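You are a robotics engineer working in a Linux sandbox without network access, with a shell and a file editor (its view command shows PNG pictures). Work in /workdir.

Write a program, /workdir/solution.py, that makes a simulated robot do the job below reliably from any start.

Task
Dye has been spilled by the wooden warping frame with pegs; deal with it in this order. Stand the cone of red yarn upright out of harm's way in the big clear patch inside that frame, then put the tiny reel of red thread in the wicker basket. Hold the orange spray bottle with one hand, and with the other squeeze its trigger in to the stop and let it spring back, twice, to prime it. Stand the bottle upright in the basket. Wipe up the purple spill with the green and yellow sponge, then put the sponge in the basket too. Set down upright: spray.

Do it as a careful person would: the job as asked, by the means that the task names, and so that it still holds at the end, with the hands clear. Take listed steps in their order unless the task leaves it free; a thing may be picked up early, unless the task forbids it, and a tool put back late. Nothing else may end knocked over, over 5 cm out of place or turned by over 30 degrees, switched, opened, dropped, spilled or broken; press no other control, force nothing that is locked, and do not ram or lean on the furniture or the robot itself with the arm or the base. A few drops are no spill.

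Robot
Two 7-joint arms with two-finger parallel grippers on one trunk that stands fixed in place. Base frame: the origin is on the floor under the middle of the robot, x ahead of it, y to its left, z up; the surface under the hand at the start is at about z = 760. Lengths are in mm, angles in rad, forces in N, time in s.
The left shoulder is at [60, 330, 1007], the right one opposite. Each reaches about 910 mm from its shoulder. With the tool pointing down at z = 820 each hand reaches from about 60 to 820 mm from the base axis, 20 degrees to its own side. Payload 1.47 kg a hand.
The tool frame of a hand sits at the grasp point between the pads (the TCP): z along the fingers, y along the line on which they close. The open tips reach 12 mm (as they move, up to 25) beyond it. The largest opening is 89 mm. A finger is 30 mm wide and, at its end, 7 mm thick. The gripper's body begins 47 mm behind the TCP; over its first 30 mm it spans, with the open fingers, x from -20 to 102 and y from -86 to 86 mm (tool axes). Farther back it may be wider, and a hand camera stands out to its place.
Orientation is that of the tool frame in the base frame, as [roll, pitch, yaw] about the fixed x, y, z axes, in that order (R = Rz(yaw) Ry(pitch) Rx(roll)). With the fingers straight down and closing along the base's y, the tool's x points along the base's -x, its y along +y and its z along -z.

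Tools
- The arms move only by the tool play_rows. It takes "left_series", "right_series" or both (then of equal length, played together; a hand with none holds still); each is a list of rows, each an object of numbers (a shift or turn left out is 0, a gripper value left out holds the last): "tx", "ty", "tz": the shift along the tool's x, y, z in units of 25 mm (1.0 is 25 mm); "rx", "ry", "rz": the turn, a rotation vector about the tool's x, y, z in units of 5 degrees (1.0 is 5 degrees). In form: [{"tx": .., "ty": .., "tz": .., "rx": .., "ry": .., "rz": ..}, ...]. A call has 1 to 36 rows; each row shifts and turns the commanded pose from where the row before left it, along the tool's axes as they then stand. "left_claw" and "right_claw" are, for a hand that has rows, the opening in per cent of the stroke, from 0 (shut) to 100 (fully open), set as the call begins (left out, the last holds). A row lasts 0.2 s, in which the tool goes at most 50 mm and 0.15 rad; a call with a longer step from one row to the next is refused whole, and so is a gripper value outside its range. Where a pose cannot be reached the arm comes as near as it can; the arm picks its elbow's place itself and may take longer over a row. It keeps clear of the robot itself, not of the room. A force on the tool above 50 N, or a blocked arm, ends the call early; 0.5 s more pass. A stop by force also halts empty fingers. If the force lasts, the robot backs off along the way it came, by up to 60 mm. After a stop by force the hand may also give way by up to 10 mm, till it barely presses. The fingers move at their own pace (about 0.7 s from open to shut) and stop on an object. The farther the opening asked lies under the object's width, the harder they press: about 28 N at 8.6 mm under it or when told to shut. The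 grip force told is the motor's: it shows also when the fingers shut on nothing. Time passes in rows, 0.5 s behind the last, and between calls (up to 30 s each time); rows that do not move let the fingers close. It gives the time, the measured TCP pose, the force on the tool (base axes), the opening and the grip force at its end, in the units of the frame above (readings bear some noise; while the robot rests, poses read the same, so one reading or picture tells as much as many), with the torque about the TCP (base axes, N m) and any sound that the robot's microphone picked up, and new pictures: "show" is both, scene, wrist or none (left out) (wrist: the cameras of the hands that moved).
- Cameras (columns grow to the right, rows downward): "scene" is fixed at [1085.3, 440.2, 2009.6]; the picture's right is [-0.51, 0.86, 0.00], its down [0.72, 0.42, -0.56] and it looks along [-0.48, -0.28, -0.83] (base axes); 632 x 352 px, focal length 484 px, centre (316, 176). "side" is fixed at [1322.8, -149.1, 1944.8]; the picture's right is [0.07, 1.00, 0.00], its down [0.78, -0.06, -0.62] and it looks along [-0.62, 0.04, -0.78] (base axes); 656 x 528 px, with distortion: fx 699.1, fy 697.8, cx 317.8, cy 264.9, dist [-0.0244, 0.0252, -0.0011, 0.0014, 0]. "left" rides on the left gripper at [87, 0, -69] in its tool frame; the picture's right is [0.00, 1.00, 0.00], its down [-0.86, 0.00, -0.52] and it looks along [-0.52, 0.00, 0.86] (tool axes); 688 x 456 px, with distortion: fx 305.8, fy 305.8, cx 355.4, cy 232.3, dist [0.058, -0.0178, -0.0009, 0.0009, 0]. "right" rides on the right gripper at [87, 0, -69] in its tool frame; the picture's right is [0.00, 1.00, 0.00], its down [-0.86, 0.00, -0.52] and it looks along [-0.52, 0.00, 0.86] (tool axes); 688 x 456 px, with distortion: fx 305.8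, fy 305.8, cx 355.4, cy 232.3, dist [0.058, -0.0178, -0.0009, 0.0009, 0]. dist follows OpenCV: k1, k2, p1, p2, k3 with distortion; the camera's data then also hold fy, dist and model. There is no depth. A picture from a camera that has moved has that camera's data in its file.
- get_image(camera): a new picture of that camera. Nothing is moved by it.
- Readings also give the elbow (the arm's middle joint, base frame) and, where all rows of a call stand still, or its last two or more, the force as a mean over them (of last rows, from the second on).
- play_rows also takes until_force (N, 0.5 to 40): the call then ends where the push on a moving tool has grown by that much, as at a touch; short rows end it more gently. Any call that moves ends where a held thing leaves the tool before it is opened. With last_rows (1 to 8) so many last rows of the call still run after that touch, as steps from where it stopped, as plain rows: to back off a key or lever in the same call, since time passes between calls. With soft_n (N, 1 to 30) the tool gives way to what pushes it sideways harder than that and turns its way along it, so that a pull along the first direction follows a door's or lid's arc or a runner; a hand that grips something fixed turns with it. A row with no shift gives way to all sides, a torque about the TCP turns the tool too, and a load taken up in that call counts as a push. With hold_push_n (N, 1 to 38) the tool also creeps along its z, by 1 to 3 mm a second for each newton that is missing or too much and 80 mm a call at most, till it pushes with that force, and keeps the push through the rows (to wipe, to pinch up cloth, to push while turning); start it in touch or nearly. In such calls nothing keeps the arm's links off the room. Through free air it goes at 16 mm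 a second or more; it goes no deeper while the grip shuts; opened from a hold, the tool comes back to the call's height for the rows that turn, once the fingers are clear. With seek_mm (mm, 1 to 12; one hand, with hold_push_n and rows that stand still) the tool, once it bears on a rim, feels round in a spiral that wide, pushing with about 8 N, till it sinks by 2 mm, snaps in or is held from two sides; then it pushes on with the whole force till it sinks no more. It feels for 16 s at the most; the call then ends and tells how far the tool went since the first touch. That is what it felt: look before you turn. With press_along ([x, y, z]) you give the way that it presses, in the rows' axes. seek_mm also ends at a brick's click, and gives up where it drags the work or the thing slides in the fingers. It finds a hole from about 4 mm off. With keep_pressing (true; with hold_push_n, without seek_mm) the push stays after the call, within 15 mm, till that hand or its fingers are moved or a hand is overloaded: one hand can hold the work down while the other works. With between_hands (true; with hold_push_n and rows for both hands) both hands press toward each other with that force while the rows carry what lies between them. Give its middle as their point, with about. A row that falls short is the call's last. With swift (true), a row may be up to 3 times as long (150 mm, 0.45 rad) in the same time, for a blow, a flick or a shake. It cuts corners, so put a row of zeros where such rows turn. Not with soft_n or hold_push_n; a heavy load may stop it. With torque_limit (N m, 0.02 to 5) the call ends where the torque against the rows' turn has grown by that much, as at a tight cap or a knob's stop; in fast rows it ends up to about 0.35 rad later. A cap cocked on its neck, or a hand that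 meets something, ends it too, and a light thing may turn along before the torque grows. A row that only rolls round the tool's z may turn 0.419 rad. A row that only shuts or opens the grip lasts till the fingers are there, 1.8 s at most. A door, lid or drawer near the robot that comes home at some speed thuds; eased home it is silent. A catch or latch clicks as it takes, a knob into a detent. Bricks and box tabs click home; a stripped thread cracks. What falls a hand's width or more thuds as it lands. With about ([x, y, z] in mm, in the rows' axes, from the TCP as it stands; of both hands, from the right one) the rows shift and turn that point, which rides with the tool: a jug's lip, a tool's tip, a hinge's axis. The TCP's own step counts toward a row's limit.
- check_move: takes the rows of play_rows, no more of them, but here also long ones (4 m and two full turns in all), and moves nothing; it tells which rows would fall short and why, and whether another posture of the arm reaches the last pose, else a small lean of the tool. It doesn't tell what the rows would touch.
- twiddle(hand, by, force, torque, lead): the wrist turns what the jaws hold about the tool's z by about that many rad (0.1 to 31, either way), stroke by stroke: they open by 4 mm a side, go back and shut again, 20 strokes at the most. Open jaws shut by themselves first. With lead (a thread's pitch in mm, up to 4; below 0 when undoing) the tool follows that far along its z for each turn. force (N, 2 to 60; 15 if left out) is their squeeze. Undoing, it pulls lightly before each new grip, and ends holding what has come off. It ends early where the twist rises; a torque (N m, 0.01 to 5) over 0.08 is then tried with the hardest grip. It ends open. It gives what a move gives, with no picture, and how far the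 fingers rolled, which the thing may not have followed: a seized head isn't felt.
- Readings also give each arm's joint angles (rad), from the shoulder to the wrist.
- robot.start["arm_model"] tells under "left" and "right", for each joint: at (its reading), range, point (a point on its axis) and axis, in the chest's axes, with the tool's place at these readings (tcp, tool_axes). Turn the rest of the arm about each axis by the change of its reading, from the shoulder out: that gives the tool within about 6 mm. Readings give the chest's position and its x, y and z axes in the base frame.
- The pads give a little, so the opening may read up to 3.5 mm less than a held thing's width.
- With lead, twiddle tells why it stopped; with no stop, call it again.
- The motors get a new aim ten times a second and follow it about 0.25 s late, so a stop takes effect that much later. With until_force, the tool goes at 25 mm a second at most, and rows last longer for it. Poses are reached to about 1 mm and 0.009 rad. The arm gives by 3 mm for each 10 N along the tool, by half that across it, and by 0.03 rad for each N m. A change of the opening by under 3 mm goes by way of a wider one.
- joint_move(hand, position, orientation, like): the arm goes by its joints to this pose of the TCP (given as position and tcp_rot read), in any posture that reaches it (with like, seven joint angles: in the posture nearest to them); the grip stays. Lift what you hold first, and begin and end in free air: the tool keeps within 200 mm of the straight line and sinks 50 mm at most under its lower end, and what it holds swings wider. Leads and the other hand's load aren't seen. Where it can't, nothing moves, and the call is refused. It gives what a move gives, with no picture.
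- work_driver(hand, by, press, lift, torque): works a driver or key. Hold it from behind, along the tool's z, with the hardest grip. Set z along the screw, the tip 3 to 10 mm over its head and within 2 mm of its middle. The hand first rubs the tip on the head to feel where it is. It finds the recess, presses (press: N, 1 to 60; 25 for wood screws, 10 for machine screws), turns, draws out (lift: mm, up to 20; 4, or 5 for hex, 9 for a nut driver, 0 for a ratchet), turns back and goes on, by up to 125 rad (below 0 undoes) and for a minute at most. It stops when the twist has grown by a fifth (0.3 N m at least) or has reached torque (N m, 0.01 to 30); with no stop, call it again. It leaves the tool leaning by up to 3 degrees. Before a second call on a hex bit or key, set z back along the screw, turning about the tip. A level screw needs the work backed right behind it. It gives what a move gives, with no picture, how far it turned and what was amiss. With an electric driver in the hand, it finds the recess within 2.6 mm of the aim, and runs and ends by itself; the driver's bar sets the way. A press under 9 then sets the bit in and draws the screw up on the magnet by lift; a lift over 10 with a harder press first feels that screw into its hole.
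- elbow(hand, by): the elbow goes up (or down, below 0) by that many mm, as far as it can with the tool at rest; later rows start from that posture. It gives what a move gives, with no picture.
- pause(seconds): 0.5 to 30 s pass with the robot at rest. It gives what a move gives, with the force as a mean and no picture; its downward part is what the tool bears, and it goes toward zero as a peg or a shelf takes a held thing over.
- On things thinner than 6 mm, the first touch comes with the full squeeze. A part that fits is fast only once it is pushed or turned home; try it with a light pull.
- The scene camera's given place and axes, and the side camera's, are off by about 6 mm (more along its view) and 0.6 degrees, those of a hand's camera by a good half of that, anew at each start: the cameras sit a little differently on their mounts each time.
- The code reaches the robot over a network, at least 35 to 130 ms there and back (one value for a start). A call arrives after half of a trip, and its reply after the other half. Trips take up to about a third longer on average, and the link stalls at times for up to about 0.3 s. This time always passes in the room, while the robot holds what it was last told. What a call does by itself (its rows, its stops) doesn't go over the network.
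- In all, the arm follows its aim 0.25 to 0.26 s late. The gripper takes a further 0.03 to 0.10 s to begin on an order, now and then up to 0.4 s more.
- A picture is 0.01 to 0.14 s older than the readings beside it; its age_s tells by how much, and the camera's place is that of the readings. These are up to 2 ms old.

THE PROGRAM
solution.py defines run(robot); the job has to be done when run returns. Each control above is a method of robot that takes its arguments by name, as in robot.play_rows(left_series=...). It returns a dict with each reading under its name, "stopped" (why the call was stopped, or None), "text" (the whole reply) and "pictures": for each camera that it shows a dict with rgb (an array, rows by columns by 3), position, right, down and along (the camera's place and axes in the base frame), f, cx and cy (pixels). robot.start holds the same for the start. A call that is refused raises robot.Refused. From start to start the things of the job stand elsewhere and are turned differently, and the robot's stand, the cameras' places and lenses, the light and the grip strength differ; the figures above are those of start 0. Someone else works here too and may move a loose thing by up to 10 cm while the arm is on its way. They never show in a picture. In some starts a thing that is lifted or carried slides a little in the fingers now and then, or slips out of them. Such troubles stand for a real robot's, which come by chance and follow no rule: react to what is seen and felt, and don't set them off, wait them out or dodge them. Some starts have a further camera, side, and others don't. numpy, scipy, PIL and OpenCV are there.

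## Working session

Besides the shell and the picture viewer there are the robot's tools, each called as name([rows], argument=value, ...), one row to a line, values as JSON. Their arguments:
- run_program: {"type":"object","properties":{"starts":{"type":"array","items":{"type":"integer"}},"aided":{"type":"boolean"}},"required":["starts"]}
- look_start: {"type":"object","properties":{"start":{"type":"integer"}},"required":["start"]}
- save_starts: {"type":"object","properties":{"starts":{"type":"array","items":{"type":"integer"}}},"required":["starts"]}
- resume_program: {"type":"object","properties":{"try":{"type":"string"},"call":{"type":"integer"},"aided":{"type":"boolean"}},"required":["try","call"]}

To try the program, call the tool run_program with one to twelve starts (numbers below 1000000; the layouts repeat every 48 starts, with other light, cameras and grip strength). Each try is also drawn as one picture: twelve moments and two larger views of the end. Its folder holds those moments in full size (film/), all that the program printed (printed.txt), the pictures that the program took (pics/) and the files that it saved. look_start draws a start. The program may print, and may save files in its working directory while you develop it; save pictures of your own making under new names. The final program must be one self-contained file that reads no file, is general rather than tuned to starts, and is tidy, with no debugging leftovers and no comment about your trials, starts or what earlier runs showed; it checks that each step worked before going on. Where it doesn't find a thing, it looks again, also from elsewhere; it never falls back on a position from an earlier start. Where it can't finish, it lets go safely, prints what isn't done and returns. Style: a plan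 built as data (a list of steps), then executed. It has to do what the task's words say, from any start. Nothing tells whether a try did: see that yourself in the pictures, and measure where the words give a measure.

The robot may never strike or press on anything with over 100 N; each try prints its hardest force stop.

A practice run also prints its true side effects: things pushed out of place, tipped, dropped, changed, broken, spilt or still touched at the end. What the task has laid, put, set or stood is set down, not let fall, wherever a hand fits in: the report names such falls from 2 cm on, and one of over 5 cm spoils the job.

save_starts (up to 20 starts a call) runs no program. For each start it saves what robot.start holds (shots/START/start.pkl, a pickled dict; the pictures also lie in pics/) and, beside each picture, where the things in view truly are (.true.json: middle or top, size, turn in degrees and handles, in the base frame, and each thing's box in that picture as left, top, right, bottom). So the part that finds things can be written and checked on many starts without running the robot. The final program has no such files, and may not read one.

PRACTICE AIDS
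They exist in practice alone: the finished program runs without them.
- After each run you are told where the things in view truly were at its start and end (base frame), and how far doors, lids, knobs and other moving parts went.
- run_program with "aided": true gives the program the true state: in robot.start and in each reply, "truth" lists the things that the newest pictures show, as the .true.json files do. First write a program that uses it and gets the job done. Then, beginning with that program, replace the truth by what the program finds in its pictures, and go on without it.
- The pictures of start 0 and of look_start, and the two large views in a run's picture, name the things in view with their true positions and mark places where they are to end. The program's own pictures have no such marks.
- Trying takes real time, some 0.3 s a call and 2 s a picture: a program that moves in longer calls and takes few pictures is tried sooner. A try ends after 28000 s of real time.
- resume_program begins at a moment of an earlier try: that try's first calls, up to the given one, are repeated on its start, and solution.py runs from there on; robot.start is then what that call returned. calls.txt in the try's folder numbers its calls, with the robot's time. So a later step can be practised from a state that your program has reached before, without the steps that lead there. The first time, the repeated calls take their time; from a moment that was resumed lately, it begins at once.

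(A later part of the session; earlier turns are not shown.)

```bash
cd /workdir; cat src/c_vision.py src/d_body.py src/e_find.py
```

```text
# ------------------------------------------------------------------------------------------ vision

# The hue (degrees) and saturation spans of each colour, after white balance.
COLOURS = {
    "red": ((6.5, 17), (0.5, 1.1)),
    "crimson": ((-16, 6.5), (0.42, 1.1)),
    "orange": ((18, 31), (0.66, 1.1)),
    "amber": ((22, 47), (0.55, 1.1)),
    "wicker": ((27.5, 44), (0.25, 0.78)),
    "wood": ((27, 46), (0.4, 1.1)),
    "yellow": ((42, 65), (0.33, 1.1)),
    "green": ((112, 158), (0.26, 0.8)),
    "purple": ((-88, -28), (0.2, 1.1)),
}
PALE = ("white", "hank")
MIXED = {"label": "orange", "core": "red"}  # partly of that colour, partly white or black


def within(values, span, soft):
    return np.clip(np.minimum(values - span[0], span[1] - values) / soft + 0.5, 0, 1)


class View:
    """A picture, straightened and white-balanced, with the camera that took it."""

    def __init__(self, picture, near):
        self.near = near
        self.origin = np.array(picture["position"], float)
        self.axes = np.array([picture["right"], picture["down"], picture["along"]], float)
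        self.focal = np.array([picture["f"], picture.get("fy", picture["f"])], float)
        self.centre = np.array([picture["cx"], picture["cy"]], float)
        rgb = picture["rgb"].astype(np.float32)
        self.size = np.array(rgb.shape[1::-1])
        self.open = np.ones(rgb.shape[:2], np.float32)
        if picture.get("dist") is not None:
            lens = np.array([[self.focal[0], 0, self.centre[0]], [0, self.focal[1], self.centre[1]], Z])
            rgb, self.open = (cv2.undistort(a, lens, np.array(picture["dist"], float)) for a in (rgb, self.open))
        rgb = cv2.GaussianBlur(rgb, (0, 0), 0.9 if near else 0.6) + 2
        logs = np.log(rgb[::4, ::4].reshape(-1, 3))
        tints = logs - logs.mean(1, keepdims=True)
        grey = (np.abs(tints).max(1) < 0.2) & (logs.mean(1) > np.log(35)) & (logs.max(1) < np.log(250))
        if grey.sum() > 200:
            rgb /= np.exp(np.median(tints[grey], axis=0))
        hue, self.saturation, self.value = cv2.split(cv2.cvtColor(rgb / 255, cv2.COLOR_RGB2HSV))
        self.hue = (hue + 90) % 360 - 90
        self.matches, self.evidences = {}, {}

    def project(self, points):
        """Pixels and depths of points."""
        seen = (points - self.origin) @ self.axes.T
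        return self.centre + self.focal * seen[..., :2] / np.maximum(seen[..., 2:], 1.0), seen[..., 2]

    def on_level(self, pixels, height):
        """Where the rays through pixels meet a level plane."""
        flat = (np.atleast_2d(pixels) - self.centre) / self.focal
        rays = np.c_[flat, np.ones(len(flat))] @ self.axes
        return self.origin + rays * ((height - self.origin[2]) / np.minimum(rays[:, 2:], -0.02))

    def sample(self, image, points):
        """An image's values at a grid of points in the room; nought where they are out of sight."""
        pixels, depth = self.project(points)
        pixels[depth < 20] = -10
        return cv2.remap(image, pixels.astype(np.float32), None, cv2.INTER_LINEAR)

    def outlines(self, parts, at):
        """The parts that lie in front of the camera with their outlines, the farthest first."""
        eye = placed(inverse(at), self.origin)
        found = []
        for part in sorted(parts, key=lambda p: -np.sum(np.maximum(np.abs(eye - p.middle) - p.half, 0) ** 2)):
            pixels, depth = self.project(placed(at, part.corners))
            if depth.min() > 8:
                found.append((part, cv2.convexHull(pixels.astype(np.float32))[:, 0]))
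        return found

    def without(self, bodies, margin):
        """This view with nothing to tell where some (parts, pose) pairs lie, or within `margin` pixels."""
        mask = np.zeros(self.open.shape, np.uint8)
        for parts, at in bodies:
            for _, outline in self.outlines(parts, at):
                cv2.fillConvexPoly(mask, outline.round().astype(np.int32), 1)
        view = copy(self)
        view.open = self.open * (1 - cv2.dilate(mask, np.ones((2 * margin + 1,) * 2, np.uint8)))
        return view

    def match(self, colour):
        """How well each pixel has a colour, from 0 to 1."""
        if colour not in self.matches:
            if colour in PALE:
                match = within(self.saturation, (-1, 0.2), 0.08) * within(self.value, (0.56, 9), 0.2)
            else:
                hues, saturations = COLOURS[MIXED.get(colour, colour)]
                match = (within(self.hue, hues, 3) * within(self.saturation, saturations, 0.12)
                         * within(self.value, (0.09, 9), 0.05))
            self.matches[colour] = match
        return self.matches[colour]

    def evidence(self, colour):
        """How much each pixel speaks for or against a part of this colour lying there."""
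        if colour not in self.evidences:
            match = self.match(colour)
            other_thing = np.maximum(within(self.saturation, (0.3, 9), 0.1), self.match("white"))
            against = (1 - match) * (1 - 0.6 * other_thing)
            if colour in MIXED:
                against *= (1 - self.match("white")) * (colour != "core")
            self.evidences[colour] = (0.5 if colour in PALE else 1.0) * (match - against)
        return self.evidences[colour]

    def patches(self, shape, at):
        """For each colour of a thing: the window that it covers, and its mask in that window."""
        outlines = self.outlines(shape.parts, at)
        if not outlines:
            return []
        pixels = np.vstack([outline for _, outline in outlines])
        low = np.clip(pixels.min(0), 0, self.size).astype(int)
        high = np.clip(pixels.max(0) + 2, 0, self.size).astype(int)
        if (high - low < 2).any():
            return []
        colours = sorted({part.colour for part, _ in outlines})
        labels = np.zeros((high - low)[::-1], np.uint8)
        for part, outline in outlines:
            cv2.fillConvexPoly(labels, ((outline - low) * 16).astype(np.int32),
                               colours.index(part.colour) + 1, shift=4)
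        window = np.s_[low[1]:high[1], low[0]:high[0]]
        return [(colour, window, labels == index + 1) for index, colour in enumerate(colours)]

    def score(self, shape, at):
        return sum(float(self.evidence(colour)[window][mask] @ self.open[window][mask])
                   for colour, window, mask in self.patches(shape, at))

    def agreement(self, shape, at):
        """The share of a thing's coloured pixels that look right, and the share of it in sight."""
        right = total = 0.0
        for colour, window, mask in self.patches(shape, at):
            if colour in COLOURS:
                right += float(self.match(colour)[window][mask] @ self.open[window][mask])
                total += float(self.open[window][mask].sum())
        pixels, depth = self.project(placed(at, shape.corners))
        inside = (depth > 8) & (pixels >= 0).all(1) & (pixels < self.size - 1).all(1)
        columns, rows = pixels[inside].astype(int).T
        return right / max(total, 12.0), float(self.open[rows, columns].sum()) / len(pixels)

    def blobs(self, colour, least):
        """The middles of the largest patches of a colour."""
        mask = (self.match(colour) * self.open > 0.5).astype(np.uint8)
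        _, _, stats, middles = cv2.connectedComponentsWithStats(mask)
        order = np.argsort(-stats[1:, cv2.CC_STAT_AREA])[:8] + 1
        return [middles[index] for index in order if stats[index, cv2.CC_STAT_AREA] >= least]


def climb(score, count, step, finest):
    """Maximise a function of `count` offsets by a pattern search; give the offsets and the score."""
    best = np.zeros(count)
    top = score(best)
    while step >= finest:
        start = best
        for direction in np.eye(count):
            for trial in (best + step * direction, best - step * direction):
                value = score(trial)
                if value > top:
                    best, top = trial, value
                    break
        if best is start:
            step /= 2
            continue
        while (value := score(2 * best - start)) > top:
            start, best, top = best, 2 * best - start, value
    return best, top


def fit(shape, at, views, shifts=(X, Y), turns=(Z,), pivot=None, step=8.0, finest=0.5):
    """Move a thing along and about the given axes to where it fits the views best."""
    pivot = shape.centre(at) if pivot is None else pivot
    shifts, turns = np.reshape(shifts, (-1, 3)), np.reshape(turns, (-1, 3))

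    def moved(offsets):
        axes = cv2.Rodrigues(offsets[len(shifts):] @ turns / min(shape.radius, 200))[0]
        return pose(pivot - axes @ pivot + offsets[:len(shifts)] @ shifts, axes) @ at

    offsets, top = climb(lambda o: sum(view.score(shape, moved(o)) for view in views),
                         len(shifts) + len(turns), step, finest)
    return moved(offsets), top


def quality(shape, at, views):
    """How well a thing at this pose agrees with the view that shows it best, from 0 to 1."""
    return max((right * min(1.0, shown / 0.5) for right, shown in (v.agreement(shape, at) for v in views)),
               default=0.0)


# --------------------------------------------------------------------------------- the robot's body

WRIST_BEHIND, WRIST_ASIDE, ARM_LENGTH = 247.0, 76.0, 649.0
CAMERA = np.array([87.0, 0.0, -69.0])
FAR = 30.0  # a gap that is wide enough for anything


def finger_reach(opening):
    """How far the fingertips stand out beyond the TCP."""
    return float(np.interp(opening, (24, 55, 89), (24.5, 21, 12)))


@lru_cache
def hand_parts(opening):
    """The gripper and its camera, in the tool frame."""
    pad, tip = opening / 2, finger_reach(opening)
    knuckle = (np.interp(opening, (24, 55, 89), (62, 74, 87)), -np.interp(opening, (24, 55, 89), (43, 53, 68)))
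    finger = [(pad, tip), (pad + 7, tip), (pad + 11, tip - 30), (pad + 12, tip - 40), (pad, tip - 40)]
    link = [(pad, tip - 40), (pad + 14, tip - 39), (pad + 33, tip - 56), knuckle, (50, -95), (15, -75)]
    parts = [Part("hand", [(x, side * y, z) for x in (-15, 15) for y, z in outline])
             for side in (1, -1) for outline in (finger, link)]
    return (
        *parts,
        Part("hand", box((-25, 25), (-30, 30), (-47,)), box((-37, 37), (-52, 52), (-85, -155))),
        Part("hand", box((-60, -30), (-20, 20), (-84, -121))),
        Part("hand", slab([(97, -67), (110, -87), (85, -103), (36, -128), (36, -112), (72, -79)], 16)),
        Part("hand", ring(-155, 50, count=8), ring(-190, 50, count=8)))


@lru_cache
def hand_points(opening):
    return np.vstack([part.surface(7 if index < 4 else 11) for index, part in enumerate(hand_parts(opening))])


@lru_cache
def thing_points(shape):
    return np.vstack([part.surface(8) for part in shape.parts])


FOREARM = Part("arm", box((-45, 220), (-65, 65), (-187, -230)))
FOREARM_POINTS = FOREARM.surface(20)


@lru_cache(maxsize=16)
def distances(parts):
    """How far the cells of a grid lie from some parts, up to FAR; and where the grid begins."""
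    corners = np.vstack([part.corners for part in parts])
    first = corners.min(0) - FAR - 2 * CELL
    field = np.full(((corners.max(0) + FAR - first) / CELL).astype(int) + 3, FAR, np.float32)
    for part in parts:
        low, high = (((part.middle + side * (part.half + FAR) - first) / CELL).astype(int) for side in (-1, 1))
        x, y, z = np.ix_(*[np.float32(start + CELL * np.arange(a, b)) for start, a, b in zip(first, low, high)])
        outside = reduce(np.maximum, (a * x + b * y + d + c * z for a, b, c, d in np.float32(part.planes)))
        window = tuple(map(slice, low, high))
        field[window] = np.minimum(field[window], outside)
    return field, first


def clearance(points, bodies):
    """The least distance, up to FAR, from points to (parts, pose) pairs; negative inside them."""
    least = FAR
    for parts, at in bodies:
        field, first = distances(parts)
        cells = at[:3, :3].T @ points.T - (at[:3, 3] @ at[:3, :3] + first - CELL / 2)[:, None]
        cells = np.ravel_multi_index((cells / CELL).astype(int), field.shape, mode="clip")
        least = min(least, float(field.take(cells).min()))
    return least


# ---------------------------------------------------------------------------------- finding things

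BENCH = ((120, 900), (-720, 470))
HAND_ROOM = 35.0  # what stands in the frame is taller than its rails, so it is given a wider berth


def on_bench(point):
    return all(low < value < high for value, (low, high) in zip(point, BENCH))


def level_grid(xs, ys, height):
    """A grid of points, one to a CELL."""
    x, y = np.meshgrid(np.arange(*xs, CELL), np.arange(*ys, CELL), indexing="ij")
    return np.dstack([x, y, np.full_like(x, height)])


def disc(radius):
    return cv2.getStructuringElement(cv2.MORPH_ELLIPSE, (2 * round(radius / CELL) + 1,) * 2)


def settle(shape, at, views, **steps):
    """Fit a thing that slides and turns on its floor."""
    return fit(shape, at, views, turns=() if shape.spins(at) else (Z,), **steps)


def most_likely(shape, guesses, views, count):
    """The rough fits from the best few guesses."""
    guesses = sorted(guesses, key=lambda at: -sum(view.score(shape, at) for view in views))
    return [settle(shape, at, views, step=16, finest=4) for at in guesses[:count]]


def best(fits):
    return max(fits, key=lambda entry: entry[1], default=(None, 0.0))


def search(shape, views, floor_at):
    """The resting pose that fits best wherever a patch of the thing's colour lies, with its score."""
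    spots = []
    for view in views:
        for pixel, rest in product(view.blobs(shape.key, shape.radius / 3), shape.rests[:2]):
            spot = view.on_level(pixel, min(shape.centre(shape.resting(Z, 0, rest))[2], TABLE + 85))[0]
            if on_bench(spot) and all(np.linalg.norm(spot - other) > shape.radius / 4 for other in spots):
                spots.append(spot)
    fits = []
    for rest in shape.rests:
        headings = [0] if shape.spins(rest) else range(0, shape.period, 30)
        guesses = [shape.resting(spot, heading, rest, floor_at(spot)) for spot in spots for heading in headings]
        fits += most_likely(shape, guesses, views, 4)
    fits = [at for at, _ in sorted(fits, key=lambda entry: -entry[1])[:3]]
    if shape is BOTTLE:
        fits += [shifted(turned, (0, 0, shape.heights(at).min() - shape.heights(turned).min()))
                 for at in fits[:1] for turned in [at @ pose(axes=turn(Z, 180))]]
    return best(settle(shape, at, views, step=4) for at in fits)


def search_frame(views):
    guesses = [pose((x, y, TABLE)) for x in range(450, 800, 30) for y in range(-250, 200, 40)]
    return settle(FRAME, best(most_likely(FRAME, guesses, views, 3))[0], views, step=4, finest=1)[0]


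def clear_patch(frame, views):
    """The middle of the widest stretch of bare table inside the frame, and the room round it."""
    grid = placed(frame, level_grid(*FRAME_INSIDE, 0))
    seen = bare = np.zeros(grid.shape[:2], bool)
    for view in (view.without([(FRAME.parts, frame)], 5) for view in views):
        dark = (view.value < 0.45) & (view.saturation < 0.3)
        seen = seen | (view.sample(view.open, grid) > 0.5)
        bare = bare | (view.sample(dark * view.open, grid) > 0.5)
    taken = cv2.morphologyEx((seen & ~bare).astype(np.uint8), cv2.MORPH_OPEN, disc(24))
    to_things = cv2.distanceTransform(1 - taken, cv2.DIST_L2, 5)
    to_rails = cv2.distanceTransform(np.pad(np.ones_like(taken), 1), cv2.DIST_L2, 5)[1:-1, 1:-1]
    room = np.minimum(to_rails * CELL, to_things * CELL - HAND_ROOM)
    stretches = cv2.connectedComponents((room > 0.9 * room.max()).astype(np.uint8))[1]
    return grid[stretches == stretches.flat[room.argmax()]].mean(0), float(room.max())


def dye_in(views, xs, ys):
    """The points of the table within these spans that are stained."""
    grid = level_grid(xs, ys, TABLE)
    stained = np.max([view.sample(view.match("purple") * view.open, grid) for view in views], axis=0) > 0.5
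    return grid[cv2.morphologyEx(stained.astype(np.uint8), cv2.MORPH_OPEN, disc(2)) > 0]
```

```bash
cd /workdir; cat src/f_arm.py src/g_room.py
```

```text
# ---------------------------------------------------------------------------------------- the arms

HIGH = TABLE + 270  # at this height an empty hand passes over everything


class Trouble(Exception):
    """Something did not go as planned."""


@dataclass(frozen=True, eq=False)
class Hold:
    """A way to hold a thing."""
    shape: Shape
    grip: Grip
    tool: np.ndarray  # the tool's pose in the thing's frame

    def way_out(self, at):
        """The direction in which the open hand leaves the thing at this pose."""
        return at[:3, :3] @ unit(self.tool[:3, 2] * (-1, -1, 0)) if self.grip.sideways else Z

    def clears_floor(self, at):
        tips = placed(at @ self.tool, hand_points(round(self.grip.width)))
        return tips[:, 2].min() > self.shape.heights(at).min() + 3


@lru_cache
def holds_of(shape):
    """Each grip of a thing, at each lean about its closing line that leaves the fingers room."""
    holds = []
    for grip, lean in product(shape.grips, range(0, 360, 10)):
        y, z = np.array(grip.across, float), turn(grip.across, lean) @ -Z
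        hold = Hold(shape, grip, pose(grip.point - grip.back * z, np.c_[np.cross(y, z), y, z]))
        way = hold.way_out(np.eye(4)) if grip.sideways else -z
        if min(clearance(placed(shifted(hold.tool, way * back), hand_points(grip.opening)),
                         [(shape.obstacles, np.eye(4))]) for back in (0, 15, 30)) > 1.5:
            holds.append(hold)
    return holds


class Arm:
    """One arm: where it is, what it holds and how it is moved."""

    def __init__(self, robot, side):
        self.robot, self.side, self.sign = robot, side, SIDES[side]
        self.shoulder = np.add(robot.start["chest position"], robot.start["arm_model"][side]["point"][0])
        self.hold = None
        self.note(robot.start)
        self.aim = self.at

    def note(self, reading):
        axes = Rotation.from_euler("xyz", reading[f"{self.side}_tcp_rot"]).as_matrix()
        self.at = pose(reading[f"{self.side}_position"], axes)
        self.width = reading[f"{self.side}_gripper_width"]
        self.squeeze = reading[f"{self.side}_grasp_force"]
        self.elbow = np.array(reading[f"{self.side}_elbow"])

    def load_at(self):
        return self.at @ inverse(self.hold.tool)

    def hand(self):
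        return hand_parts(round(self.width)), self.at

    def forearm(self):
        cube = box(*[(-60, 60)] * 3)
        return [Part("arm", cube + self.elbow, cube + placed(self.at, -WRIST_BEHIND * Z))], np.eye(4)

    def points(self, tool, opening):
        """Points on the hand and the near end of the forearm, for a pose of the tool."""
        toward = tool[:3, :3].T @ (self.shoulder + 250 * Z - tool[:3, 3])
        wrist = pose(axes=turn(Z, np.degrees(np.arctan2(toward[1], toward[0]))))
        return np.vstack([placed(tool, hand_points(opening)), placed(tool @ wrist, FOREARM_POINTS)])

    def bearing(self, tools):
        """The heading from the wrist to the shoulder."""
        toward = self.shoulder - tools[..., :3, 3] + WRIST_BEHIND * tools[..., :3, 2]
        return np.degrees(np.arctan2(toward[..., 1], toward[..., 0]))

    def twist(self, tools):
        """How far the last joint has turned the camera from facing the shoulder; it cannot pass -30."""
        heading = np.arctan2(tools[..., 1, 0] + tools[..., 0, 1], tools[..., 0, 0] - tools[..., 1, 1])
        return (self.sign * (np.degrees(heading) - self.bearing(tools)) + 30) % 360 - 30

    def stretch(self, tools):
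        """The distance from the shoulder to the wrist."""
        toward = self.shoulder - tools[..., :3, 3] + WRIST_BEHIND * tools[..., :3, 2]
        along = np.sum(toward * tools[..., :3, 2], axis=-1)
        return np.hypot(along, np.sqrt(np.maximum(np.sum(toward ** 2, axis=-1) - along ** 2, 0)) - WRIST_ASIDE)

    def effort(self, tools):
        """What it costs to bring the tool to these poses; infinite where the arm cannot."""
        stretch, twist = self.stretch(tools), self.twist(tools)
        cost = (np.interp(stretch, (200, 300, ARM_LENGTH - 80, ARM_LENGTH - 15), (20, 0, 0, 20))
                + np.interp(twist, (0, 90, 180, 260, 305), (25, 2, 0, 2, 25)))
        own_side = self.sign * tools[..., 1, 3] > -270
        return np.where((stretch < ARM_LENGTH - 15) & (twist > 0) & (twist < 305) & own_side, cost, np.inf)

    def strain(self, tools):
        """The same for a hand that comes down from above, and had better point down."""
        raised = tools.copy()
        raised[..., 2, 3] = np.maximum(tools[..., 2, 3] + 170, HIGH)
        tilt = np.degrees(np.arccos(np.clip(-tools[..., 2, 2], -1, 1)))
        cost = (tilt / 11) ** 2 + 80 * np.abs(tools[..., 2, 1]) - 20 * np.minimum(tools[..., 2, 0], 0)
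        return np.where(tilt < 72, cost + np.maximum(self.effort(tools), self.effort(raised)), np.inf)

    def path(self, start, waypoints, stride, swing):
        """Poses along straight lines, turning the way round that the last joint can."""
        poses = [start]
        for end in waypoints:
            start, change = poses[-1], end[:3, :3] @ poses[-1][:3, :3].T
            yaw = np.degrees(np.arctan2(change[1, 0] - change[0, 1], change[0, 0] + change[1, 1]))
            needed = self.sign * (self.twist(end) - self.twist(start)) + wrapped(self.bearing(end)
                                                                               - self.bearing(start))
            if angle(start, end) > 10:
                yaw = needed + wrapped(yaw - needed)
            tip = Rotation.from_matrix(turn(Z, -yaw) @ change).as_rotvec()
            count = int(max(distance(start, end) / stride, np.hypot(yaw, np.degrees(np.linalg.norm(tip))) / swing)) + 1
            poses += [pose(start[:3, 3] + share * (end - start)[:3, 3],
                           turn(Z, share * yaw) @ cv2.Rodrigues(share * tip)[0] @ start[:3, :3])
                      for share in np.arange(1, count + 1) / count]
        return poses

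    @staticmethod
    def rows(poses):
        steps = [inverse(a) @ b for a, b in zip(poses, poses[1:])]
        values = [[*step[:3, 3] / 25, *Rotation.from_matrix(step[:3, :3]).as_rotvec(degrees=True) / 5]
                  for step in steps]
        return [dict(zip(("tx", "ty", "tz", "rx", "ry", "rz"), map(float, row))) for row in values]

    def reaches(self, waypoints):
        rows = self.rows(self.path(self.aim, waypoints, 200, 45))[:36]
        try:
            return "every row is in reach" in self.robot.check_move(**{f"{self.side}_series": rows})["text"]
        except self.robot.Refused:
            return False

    def play(self, rows, **options):
        """Play rows; tell why they were stopped, if they were."""
        reply = self.robot.play_rows(**{f"{self.side}_series": rows}, **options)
        self.note(reply)
        if reply["stopped"] or "hold_push_n" in options:
            self.aim = self.at
        if self.hold and (self.width < self.hold.grip.width - 12 or self.squeeze < 3):
            name, self.hold = self.hold.shape.name, None
            raise Trouble(f"the {name} is not in the hand")
        return reply["stopped"]

    def move(self, *waypoints, stride=None, **options):
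        """Go through the waypoints. Tell whether a touch that was asked for ended the move."""
        stride = stride or (25 if self.hold else 40)
        poses = self.path(self.aim, waypoints, stride, 5.5 if self.hold else 8)
        for first in range(0, len(poses) - 1, 36):
            leg = poses[first:first + 37]
            self.aim = leg[-1]
            stopped = self.play(self.rows(leg), **options)
            if stopped and "as was asked" in stopped:
                return True
            if stopped:
                raise Trouble(f"the {self.side} arm {stopped}")
        missed = distance(self.at, waypoints[-1]), angle(self.at, waypoints[-1])
        if missed[0] > 2.5 or missed[1] > 1:
            self.aim = self.at
        if missed[0] > 15 or missed[1] > 5:
            raise Trouble(f"the {self.side} arm fell short")
        return False

    def feel(self, target, force=6.0, stride=5):
        """Go slowly to a pose where nothing should be in the way."""
        if self.move(target, stride=stride, until_force=force):
            raise Trouble(f"the {self.side} hand touched something")

    def fingers(self, opening):
        self.play([{"tx": 0.0}] * 2, **{f"{self.side}_claw": min(100.0, opening / 0.89)})

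    def let_go(self, opening):
        self.hold = None
        self.fingers(opening)


# ---------------------------------------------------------------------------------------- the room

LOOSE = (CONE, BOTTLE, BASKET, SPONGE, REEL)
LOOKOUTS = ((400, -150), (400, 150), (400, -450), (600, -250), (600, 200), (280, 0))


class Room:
    """Where the things are, and the ways of the hands between them."""

    def __init__(self, robot):
        self.robot = robot
        self.arms = [Arm(robot, side) for side in SIDES]
        self.at = {}       # the pose in which each thing was seen last
        self.seen = set()  # the things that the latest look showed
        self.patch = None
        self.dye = np.empty((0, 3))

    def other(self, arm):
        return self.arms[arm is self.arms[0]]

    def nearest(self, point):
        return min(self.arms, key=lambda arm: np.linalg.norm(arm.shoulder - point))

    def holder(self, shape):
        return next((arm for arm in self.arms if arm.hold and arm.hold.shape is shape), None)

    def bodies(self, but=None):
        return [(shape.obstacles, at) for shape, at in self.at.items()
                if shape is not but and not self.holder(shape)]

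    def in_basket(self, point, margin=0):
        return BASKET in self.at and np.abs(placed(inverse(self.at[BASKET]), point)[:2]).max() < 75 - margin

    def floor_at(self, point):
        return TABLE + BASKET_FLOOR * self.in_basket(point)

    # Looking

    def view(self, camera, picture=None):
        """A picture with the robot's hands and arms left out."""
        picture = picture or self.robot.get_image(camera=camera)["pictures"][camera]
        view = View(picture, near=camera != "scene")
        return view.without([arm.hand() for arm in self.arms]
                            + [arm.forearm() for arm in self.arms if arm.side != camera], 9 if view.near else 4)

    def look(self, *cameras, pictures=None):
        """Take pictures and bring the poses up to date. Give the views, with the loose things left out."""
        views = [self.view(camera, (pictures or {}).get(camera)) for camera in cameras]
        for arm in self.arms:
            if arm.hold:
                self.check_hold(arm, [view for view, camera in zip(views, cameras) if camera == arm.side])
                views = [view.without([(arm.hold.shape.parts, arm.load_at())], 12) for view in views]
        self.seen = set()
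        for shape in LOOSE:
            if not self.holder(shape):
                self.locate(shape, views)
        return [view.without([(shape.parts, self.at[shape]) for shape in self.seen], 3) for view in views]

    def check_hold(self, arm, views):
        """Follow a thing that has slid or swung in the fingers."""
        shape, at = arm.hold.shape, arm.load_at()
        if views and shape is not SPONGE:
            x, y, z = arm.at[:3, :3].T
            now, _ = fit(shape, at, views, shifts=(x, z), turns=(y,), pivot=arm.at[:3, 3], step=4)
            if quality(shape, now, views) > 0.6 and (distance(now, at) > 6 or angle(now, at) > 3):
                arm.hold = Hold(shape, arm.hold.grip, inverse(now) @ arm.at)

    def locate(self, shape, views):
        """Follow a thing from where it was; if it is not there, search the views for it."""
        others = [other for other in self.at if other not in (shape, BASKET, FRAME) and not self.holder(other)]
        known = self.at.get(shape)
        at, score = None, 0.0
        if known is not None:
            def farness(thing, view):
                return np.linalg.norm((thing.centre(self.at[thing]) - view.origin)[:2])

            views = [view.without([(other.parts, self.at[other]) for other in others
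                                   if farness(other, view) < farness(shape, view) + 40], 2) for view in views]
            showing = [view for view in views if view.agreement(shape, known)[1] > 0.3]
            if not showing and len(views) == 1:
                return
            at, score = settle(shape, known, views, step=4)
            moved = np.linalg.norm(shape.centre(at) - shape.centre(known))
            if moved < 10 and quality(shape, at, views) > (0.6 if shape is REEL else 0.8):
                nearest = min(np.linalg.norm(view.origin - known[:3, 3]) for view in showing or views)
                self.at[shape] = at if nearest < 520 else known
                self.seen.add(shape)
                return
        else:
            views = [view.without([(other.parts, self.at[other]) for other in others], 2) for view in views]
        floor_at = (lambda point: TABLE) if shape is BASKET else self.floor_at
        found, found_score = search(shape, views, floor_at)
        if found_score > max(1.04 * score, 0):
            at, score = found, found_score
        if score > 0 and quality(shape, at, views) > (0.35 if shape is REEL else 0.55):
            self.at[shape] = at
            self.seen.add(shape)

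    def survey(self):
        """Draw the empty hands back and look with every camera."""
        for arm in self.arms:
            self.park(arm)
        return self.look("scene", *SIDES)

    def look_at(self, point, arm=None, height=400):
        """Look down on a point of the table with a hand's camera."""
        arm = arm or self.nearest(point)
        self.park(self.other(arm))
        outward = np.degrees(np.arctan2(*(point - arm.shoulder)[1::-1]))
        for tilt in (15, 30, 45, 60):
            tool = tool_pose((0, 0, 0), outward, tilt)
            ray = tool[:3, :3] @ turn(Y, -20) @ Z
            tool[:3, 3] = point + ray * height / ray[2] - tool[:3, :3] @ CAMERA
            if arm.effort(tool) < 10:
                break
        self.travel(arm, tool)
        return self.look(arm.side)

    def find(self, shape):
        """Make sure that a thing's pose is fresh, looking from more and more places."""
        if shape not in self.seen and not self.holder(shape):
            self.survey()
        last = [shape.centre(self.at[shape])[:2]] if shape in self.at else []
        for x, y in [*last, *LOOKOUTS]:
            if shape in self.seen or self.holder(shape):
                return
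            self.look_at(np.array([x, y, TABLE]))
        if shape not in self.seen:
            self.at.pop(shape, None)
            raise Trouble(f"the {shape.name} is not to be seen")

    # Moving

    def route(self, arm, start, end, hold):
        """Waypoints up, across and down; the way across is just high enough to pass everything."""
        bodies = self.bodies(but=hold and hold.shape) + [(hand_parts(89), self.other(arm).at)]
        load = placed(inverse(hold.tool), thing_points(hold.shape)) if hold else np.empty((0, 3))
        near = distance(start, end) < 60 and angle(start, end) < 20
        lowest = max(start[2, 3], end[2, 3]) if near else min(start[2, 3], end[2, 3]) if hold else HIGH
        for height in np.arange(lowest, HIGH + 200, 15):
            first, last = (shifted(at, Z * max(height - at[2, 3], 0)) for at in (start, end))
            clouds = (np.vstack([arm.points(tool, round(arm.width)), placed(tool, load)])
                      for tool in arm.path(first, [last], 30, 15))
            if all(cloud[:, 2].min() > TABLE + 15 and clearance(cloud, bodies) > 22 for cloud in clouds):
                return [first, last, end]
        raise Trouble(f"the {arm.side} hand has no free way")

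    def travel(self, arm, end):
        arm.move(*self.route(arm, arm.aim, end, arm.hold))

    def park(self, arm):
        """Take an empty hand out to its side, from where its camera overlooks the table."""
        rest = tool_pose((350, arm.sign * 510, 1100), arm.sign * 90, 0)
        if not arm.hold and distance(arm.aim, rest) > 20:
            self.travel(arm, rest)
```

```bash
cd /workdir; cat src/h_carry.py src/i_steps.py src/j_plan.py
```

```text
# --------------------------------------------------------------------------- taking and setting down

RELAY_COST = 130.0


def crowding(points, bodies, way=Z, spare=0.0):
    """What it costs that points come near things, here and on their way out."""
    gap = clearance(points, bodies) + spare
    if 2.5 <= gap:
        gap = min(gap, clearance(np.vstack([points + back * way for back in (35, 75, 120, 170)]), bodies) + spare)
    return max(25 - gap, 0) ** 2 / 8 if 2.5 <= gap else np.inf


def goals_for(room, shape, entries):
    """Those of some (pose, cost) pairs at which a thing has room, and all that look alike, as arrays."""
    bodies = room.bodies(but=shape)
    costs = np.array([cost + crowding(placed(at, thing_points(shape)), bodies, spare=3) / 2 for at, cost in entries])
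    poses = np.array([at for at, _ in entries])[costs < np.inf, None] @ shape.alike
    return poses.reshape(-1, 4, 4), np.repeat(costs[costs < np.inf], len(shape.alike))


def ranked(room, arm, hold, goals, opening, count=1, bound=np.inf):
    """The few goals that cost least to come to with a hold, as (cost, pose)."""
    poses, costs = goals
    costs = costs + arm.strain(poses @ hold.tool)
    bodies = room.bodies(but=hold.shape)
    found = []
    for index in np.argsort(costs)[:150]:
        if costs[index] >= bound:
            break
        at = poses[index]
        cost = costs[index] + crowding(arm.points(at @ hold.tool, opening), bodies, hold.way_out(at))
        if cost < bound and hold.clears_floor(at):
            found = sorted([*found, (cost, at)], key=lambda entry: entry[0])[:count]
            bound = found[-1][0] if len(found) == count else bound
    return found


def placing(room, goals):
    """The need to set a thing down at one of the goals: a function that gives its cost for a hold."""
    def cost(arm, hold, bound=np.inf):
        return next((cost for cost, _ in ranked(room, arm, hold, goals, hold.grip.loose, bound=bound)), np.inf)
    return cost


def ways_to_take(room, shape, need):
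    """The cheapest few ways to take a thing for a need, as (cost, arm, hold, its pose)."""
    here = room.at[shape] @ shape.alike, np.zeros(len(shape.alike))
    picks = [(cost + hold.grip.cost, arm, hold, at) for arm in room.arms for hold in holds_of(shape)
             for cost, at in ranked(room, arm, hold, here, hold.grip.opening)]
    ways = []
    for cost, arm, hold, at in sorted(picks, key=lambda pick: pick[0]):
        bound = min([way[0] + 10 for way in ways], default=np.inf)
        if cost < bound and (later := need(arm, hold, bound - cost)) < np.inf:
            ways.append((cost + later, arm, hold, at))
    return sorted(ways, key=lambda way: way[0])[:6]


def take(room, arm, hold, at):
    """Come down on a thing, following it in the pictures, and close on it. Fail if it has been moved."""
    shape, tool, way = hold.shape, at @ hold.tool, hold.way_out(at)
    room.park(room.other(arm))
    arm.fingers(hold.grip.opening)
    room.travel(arm, shifted(tool, way * max(HIGH - tool[2, 3], 70) if way[2] > 0.7 else way * 70))
    for back in (45, 0, 0):
        room.look(arm.side)
        if shape not in room.seen:
            return back_off(arm, way)
        now = min(room.at[shape] @ shape.alike @ hold.tool, key=lambda other: angle(other, tool))
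        if distance(now, tool) > (25 if back else 10) or angle(now, tool) > 15:
            return back_off(arm, way)
        tool = now
        if back:
            arm.move(shifted(tool, way * ((arm.aim - tool)[:3, 3] @ way)))
        if distance(arm.at, shifted(tool, way * back)) > 2.5:
            arm.feel(shifted(tool, way * back))
    arm.fingers(hold.grip.squeeze)
    if abs(arm.width - hold.grip.width) > 8 or arm.squeeze < 3:
        arm.let_go(hold.grip.opening)
        return back_off(arm, way)
    arm.hold = hold
    arm.move(shifted(arm.aim, 25 * Z), stride=6)


def back_off(arm, way):
    arm.move(shifted(arm.aim, way * (max(HIGH - arm.aim[2, 3], 0) if way[2] > 0.7 else 60)), stride=15)


def above(room, arm, at):
    """The lowest pose of the tool over a goal in which the hand and its load are well clear."""
    hold, bodies = arm.hold, room.bodies()
    cloud = np.vstack([arm.points(at @ hold.tool, round(arm.width)), placed(at, thing_points(hold.shape))])
    rise = max([30] + [rise + 15 for rise in range(0, 250, 15) if clearance(cloud + rise * Z, bodies) < 22])
    return shifted(at @ hold.tool, rise * Z)


def set_down(room, arm, goals):
    """Carry what an arm holds to the best of the goals, lower it till it touches, and leave it there."""
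    shape = arm.hold.shape
    room.park(room.other(arm))
    for look in range(4):
        options = ranked(room, arm, arm.hold, goals(room, shape), arm.hold.grip.loose, count=4)
        at = next((at for _, at in options if arm.reaches(
            [*room.route(arm, arm.aim, above(room, arm, at), arm.hold), at @ arm.hold.tool])), None)
        if at is None:
            raise Trouble(f"there is no room to set the {shape.name} down")
        over = above(room, arm, at)
        there = look and distance(arm.aim, over) < 30 and angle(arm.aim, over) < 20
        room.travel(arm, over)
        if there:
            break
        room.look(arm.side)
    tool, floor = at @ arm.hold.tool, room.floor_at(shape.centre(at))
    beyond = 14 * (shape.heights(at).min() < floor + 1)
    if not arm.move(shifted(tool, 15 * Z), stride=5, until_force=4.0):
        arm.move(shifted(tool, -beyond * Z), stride=2, until_force=3.0)
    if arm.at[2, 3] > tool[2, 3] + 18:
        arm.move(over, stride=10)
        raise Trouble(f"the {shape.name} met something on its way down")
    hold = arm.hold
    room.at[shape] = at
    arm.let_go(hold.grip.loose)
    back_off(arm, hold.way_out(at))
    room.look(arm.side)


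def on_table(room, shape):
    """Goals on free table in front of the frame, where both hands can reach."""
    entries, bodies = [], room.bodies(but=shape)
    for x, y in product(range(-280, -100, 40), range(-200, 241, 40)):
        spot = placed(room.at[FRAME], np.array([x, y, 0]))
        if not (np.linalg.norm(room.dye - spot, axis=1) < 55).any():
            cost = np.hypot(spot[0] - 380, spot[1]) / 6 + FAR - clearance(spot + ring(30, 75), bodies)
            entries += [(shape.resting(spot, heading, rest), cost + 20 * index)
                        for index, rest in enumerate(shape.rests[:2 if shape is SPONGE else 1])
                        for heading in ([0] if shape.spins(rest) else range(0, shape.period, 30))]
    return goals_for(room, shape, entries)


def fetch(room, shape, need):
    """Get a thing into a hand in a way that meets a need, by way of the table if it must; give the arm."""
    for _ in range(8):
        arm = room.holder(shape)
        if arm and need(arm, arm.hold) < np.inf:
            return arm
        if arm:
            set_down(room, arm, on_table)
        room.find(shape)
        for arm in room.arms:
            if arm is not room.nearest(room.at[shape][:3, 3]):
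                room.park(arm)
        take_for(room, shape, need) or take_for(room, shape, placing(room, on_table(room, shape)))
    raise Trouble(f"the {shape.name} could not be taken")


def take_for(room, shape, need):
    """Try the best way to take a thing for a need; tell whether there was one."""
    for _, arm, hold, at in ways_to_take(room, shape, need):
        room.park(room.other(arm))
        tool = at @ hold.tool
        if arm.reaches([*room.route(arm, arm.aim, shifted(tool, 70 * hold.way_out(at)), None), tool]):
            take(room, arm, hold, at)
            return True
    return False


# ------------------------------------------------------------------------------------- the places

# The basket just takes all three things. Along the diagonal from the bottle's corner:
BOTTLE_OUT, SPONGE_OUT, REEL_ASIDE = 51.0, -23.0, 56.0


def in_patch(room, shape):
    """Goals in the clear patch of the frame."""
    return goals_for(room, shape, [(shifted(pose(room.patch), -X * nearer), nearer * 2) for nearer in (0, 10, 20)])


def diagonals(room):
    """Frames on the basket's floor with x toward each corner, and what the sponge would cost with the bottle there."""
    arm = room.nearest(room.at[BASKET][:3, 3])
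    for corner in range(45, 360, 90):
        frame = room.at[BASKET] @ pose(BASKET_FLOOR * Z, turn(Z, corner))
        bodies = room.bodies(but=BOTTLE) + [(BOTTLE.obstacles, frame @ pose(BOTTLE_OUT * X, turn(Z, 90)))]
        tool = frame @ tool_pose((SPONGE_OUT - 15, 0, 50), 180, 0)
        yield frame, min(150.0, arm.strain(tool) + crowding(arm.points(tool, 66), bodies))


def in_basket(room, shape):
    """Goals in the basket that leave room for what is still to come."""
    entries = []
    for frame, later in diagonals(room):
        if shape is REEL:
            entries += [(frame @ REEL.resting(np.array([along, side * (REEL_ASIDE - short)]), heading, rest, 0),
                         later + 3 * short + along / 2 + 30 * (rest is not REEL.rests[0]))
                        for side, short, along, rest in product((1, -1), (0, 6, 12, 24), (0, 10), REEL.rests)
                        for heading in ([0] if REEL.spins(rest) else (0, 45, 90, 135))]
        elif shape is BOTTLE:
            entries += [(frame @ pose((BOTTLE_OUT - short, aside, 0), turn(Z, heading)), later + 6 * short)
                        for short, aside, heading in product((0, 3, 8, 16), (0, -5, 5), (90, -90))]
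        else:
            entries += [(frame @ SPONGE.resting(np.array([SPONGE_OUT + along, aside]), heading, rest, lift),
                         lift * (1 if lift < 20 else 4))
                        for along, aside, heading, lift, rest in product(
                            (0, -3, 3, -7, 7), (0, -4, 4), (0, -10, 10), (0, 7, 14, 35), SPONGE.rests[:2])]
    return goals_for(room, shape, entries)


def upright(room, shape):
    return slant(room.at[shape][:3, 2]) < 8


def stands_in_patch(room, shape):
    return upright(room, shape) and np.linalg.norm((room.at[shape][:3, 3] - room.patch)[:2]) < 45


def lies_in_basket(room, shape):
    return room.in_basket(shape.centre(room.at[shape]), margin=8)


def stands_in_basket(room, shape):
    return upright(room, shape) and lies_in_basket(room, shape)


# -------------------------------------------------------------------------------------- the steps

STROKES = 2
TRIGGER_IN = 52.0    # the opening over neck and trigger with the trigger at its stop
TRIGGER_FREE = 78.0
WIPE_PUSH = 6.0


def get_bearings(room):
    """Find the things, the frame with its clear patch, and the spill."""
    views = room.look("scene", *SIDES, pictures=room.robot.start["pictures"])
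    room.at[FRAME] = search_frame(views)
    inside = [view for y in (-110, 110) for view in room.look_at(placed(room.at[FRAME], np.array([60, y, 0])))]
    room.at[FRAME] = settle(FRAME, room.at[FRAME], views + inside, step=4, finest=1)[0]
    room.patch, free = clear_patch(room.at[FRAME], inside)
    if quality(FRAME, room.at[FRAME], views + inside) < 0.35 or free < 55:
        raise Trouble("the frame and its clear patch are not to be seen")
    room.dye = spill_in(room, views[1:] + inside)
    room.survey()


def spill_in(room, views):
    x, y = room.at[FRAME][:2, 3]
    return dye_in(views, (x - 330, x - 30), (y - 330, y + 330))


def put(room, shape, goals, is_there):
    room.find(BASKET)
    if not room.holder(shape):
        room.find(shape)
    if room.holder(shape) or not is_there(room, shape):
        set_down(room, fetch(room, shape, placing(room, goals(room, shape))), goals)
        room.find(shape)
        if not is_there(room, shape):
            raise Trouble(f"the {shape.name} is not where it was put")


def at_trigger(at, arm, ahead=10.5):
    """The level pose, camera beneath, in which an arm's fingers lie round the bottle's neck and trigger."""
    side = np.sign(at[:3, 1] @ (arm.shoulder - at[:3, 3]))
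    return at @ tool_pose((ahead, 0, 157), 90 * side, -90)


def priming_places(room, arm, hold):
    """Poses just over the table in which one arm holds the bottle for the other, as (cost, pose)."""
    other, bodies = room.other(arm), room.bodies(but=BOTTLE)
    places = []
    for x, y, lift, heading in product((360, 400, 440), (0, 50, 100), (25, 60), (0, 180)):
        at = pose((x, other.sign * y, TABLE + lift), turn(Z, heading))
        tool = at_trigger(at, other)
        gap = min(clearance(other.points(tool @ pose(-back * Z), 89), bodies) for back in (0, 80))
        cost = (arm.strain(at @ hold.tool) + other.effort(tool) + crowding(placed(at, thing_points(BOTTLE)), bodies)
                + 5 * (30 - gap) + np.hypot(x - 400, y - 80) / 10 + lift / 3)
        if gap > 12 and cost < np.inf:
            places.append((cost, at))
    return sorted(places, key=lambda place: place[0])


def prime(room, shape):
    room.find(BASKET)
    into_basket = placing(room, in_basket(room, shape))

    def need(arm, hold, bound=np.inf):
        if slant(-hold.tool[:3, 2]) > 35 or arm is not room.nearest(room.at[BASKET][:3, 3]):
            return np.inf
        return next((cost + into_basket(arm, hold, bound) for cost, _ in priming_places(room, arm, hold)), np.inf)

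    arm = fetch(room, shape, need)
    other = room.other(arm)
    room.park(other)
    room.travel(arm, priming_places(room, arm, arm.hold)[0][1] @ arm.hold.tool)
    other.fingers(89)
    ready = at_trigger(arm.load_at(), other, 14) @ pose(-90 * Z)
    other.move(shifted(ready, Z * (other.aim[2, 3] - ready[2, 3])), ready)
    try:
        while room.strokes < STROKES:
            views = [room.view(other.side)]
            at = fit(shape, arm.load_at(), views, shifts=(X, Z), turns=(), step=4)[0]
            if quality(shape, at, views) < 0.5:
                raise Trouble("the bottle is not where the hand should hold it")
            if distance(other.aim, at_trigger(at, other)) > 20:
                other.move(at_trigger(at, other, 14) @ pose(-60 * Z), stride=15)
                other.feel(at_trigger(at, other, 14))
            other.move(at_trigger(at, other), stride=3)
            other.fingers(0)
            pressed = other.width
            other.fingers(TRIGGER_FREE)
            room.robot.pause(seconds=1.0)
            if abs(pressed - TRIGGER_IN) > 4:
                raise Trouble("the trigger did not go to its stop")
            room.strokes += 1
    finally:
        other.fingers(89)
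        other.move(ready, stride=12)
        other.move(shifted(ready, 200 * Z))
        room.park(other)


def lanes(dye, heading, rest):
    """The sponge's poses at the ends of overlapping lanes that run across its length over the dye."""
    axes = turn(Z, heading)
    low, high = (dye @ axes).min(0), (dye @ axes).max(0)
    spread = max(high[0] - low[0] - 45, 10)
    middles = (low[0] + high[0]) / 2 + np.linspace(-spread, spread, int(spread / 32) + 2) / 2
    return np.array([SPONGE.resting(axes @ (x, y, 0), heading, rest) for index, x in enumerate(middles)
                     for y in (low[1] - 18, high[1] + 18)[::(-1) ** index]])


def best_lanes(room, arm, hold):
    """The cheapest lanes over the dye for a hold, as (cost, the tool's poses)."""
    rest, bodies = SPONGE.rests[int(hold.tool[2, 2] > 0)], room.bodies(but=SPONGE)
    options = []
    for heading in range(0, 360, 30):
        ends = lanes(room.dye, heading, rest)
        cost = arm.strain(ends @ hold.tool).max() + len(ends)
        if cost < np.inf:
            cost += crowding(np.vstack([np.vstack([arm.points(at @ hold.tool, 41), placed(at, SPONGE.corners)])
                                        for at in ends[[0, 1, -2, -1]]]), bodies)
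        options.append((cost, ends @ hold.tool))
    return min(options, key=lambda option: option[0])


def look_for_dye(room, middle, arm=None):
    views = room.look_at(middle, arm, height=290 if arm else 400)
    room.dye = spill_in(room, views + room.look(room.other(arm or room.nearest(middle)).side))


def wipe(room, shape):
    if not room.holder(shape):
        look_for_dye(room, room.dye.mean(0) if len(room.dye) else placed(room.at[FRAME], -170 * X))
    if not len(room.dye):
        raise Trouble("the spill is not to be seen")
    room.find(BASKET)
    into_basket = placing(room, in_basket(room, shape))
    middle = room.dye.mean(0)

    def need(arm, hold, bound=np.inf):
        cost = best_lanes(room, arm, hold)[0]
        return cost + min(into_basket(arm, hold, RELAY_COST), RELAY_COST) if cost < bound else np.inf

    for _ in range(4):
        arm = fetch(room, shape, need)
        room.park(room.other(arm))
        first, *ends = best_lanes(room, arm, arm.hold)[1]
        room.travel(arm, shifted(first, 30 * Z))
        if not arm.move(shifted(first, -20 * Z), stride=3, until_force=3.0):
            raise Trouble("the sponge did not touch the table")
        ends = [shifted(end, Z * (arm.aim[2, 3] - end[2, 3])) for end in [*ends, *ends[-2::-1], first]]
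        for end in ends:
            arm.move(shifted(end, Z * (arm.aim[2, 3] - end[2, 3])), stride=10, hold_push_n=WIPE_PUSH,
                     press_along=[float(value) for value in -arm.aim[2, :3]])
        arm.move(shifted(arm.aim, 40 * Z), stride=10)
        look_for_dye(room, middle, arm)
        if len(room.dye) * CELL ** 2 < 20:
            return
    raise Trouble("dye is left on the table")


# --------------------------------------------------------------------------------------- the plan

ATTEMPTS = 5

PLAN = [
    ("find the things, the frame and the spill", get_bearings),
    ("stand the cone of red yarn in the frame's clear patch", put, CONE, in_patch, stands_in_patch),
    ("put the reel of red thread in the basket", put, REEL, in_basket, lies_in_basket),
    ("prime the spray bottle", prime, BOTTLE),
    ("stand the spray bottle in the basket", put, BOTTLE, in_basket, stands_in_basket),
    ("wipe up the spill", wipe, SPONGE),
    ("put the sponge in the basket", put, SPONGE, in_basket, lies_in_basket),
]


def recover(room):
    """Free the empty hands and look at everything anew."""
    for arm in room.arms:
        if not arm.hold:
            arm.fingers(max(arm.width, 55))
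            back_off(arm, Z)
    room.survey()


def carry_out(room, text, action, *details):
    for attempt in range(ATTEMPTS):
        try:
            if attempt:
                recover(room)
            action(room, *details)
            return True
        except (Trouble, room.robot.Refused) as trouble:
            print(f"{text}: {trouble}")
    return False


def run(robot):
    room = Room(robot)
    room.strokes = 0
    for index, step in enumerate(PLAN):
        if not carry_out(room, *step):
            print("Not done:", "; ".join(text for text, *_ in PLAN[index:]))
            break
    else:
        print("The job is done.")
    for arm in room.arms:
        room.park(arm)
```

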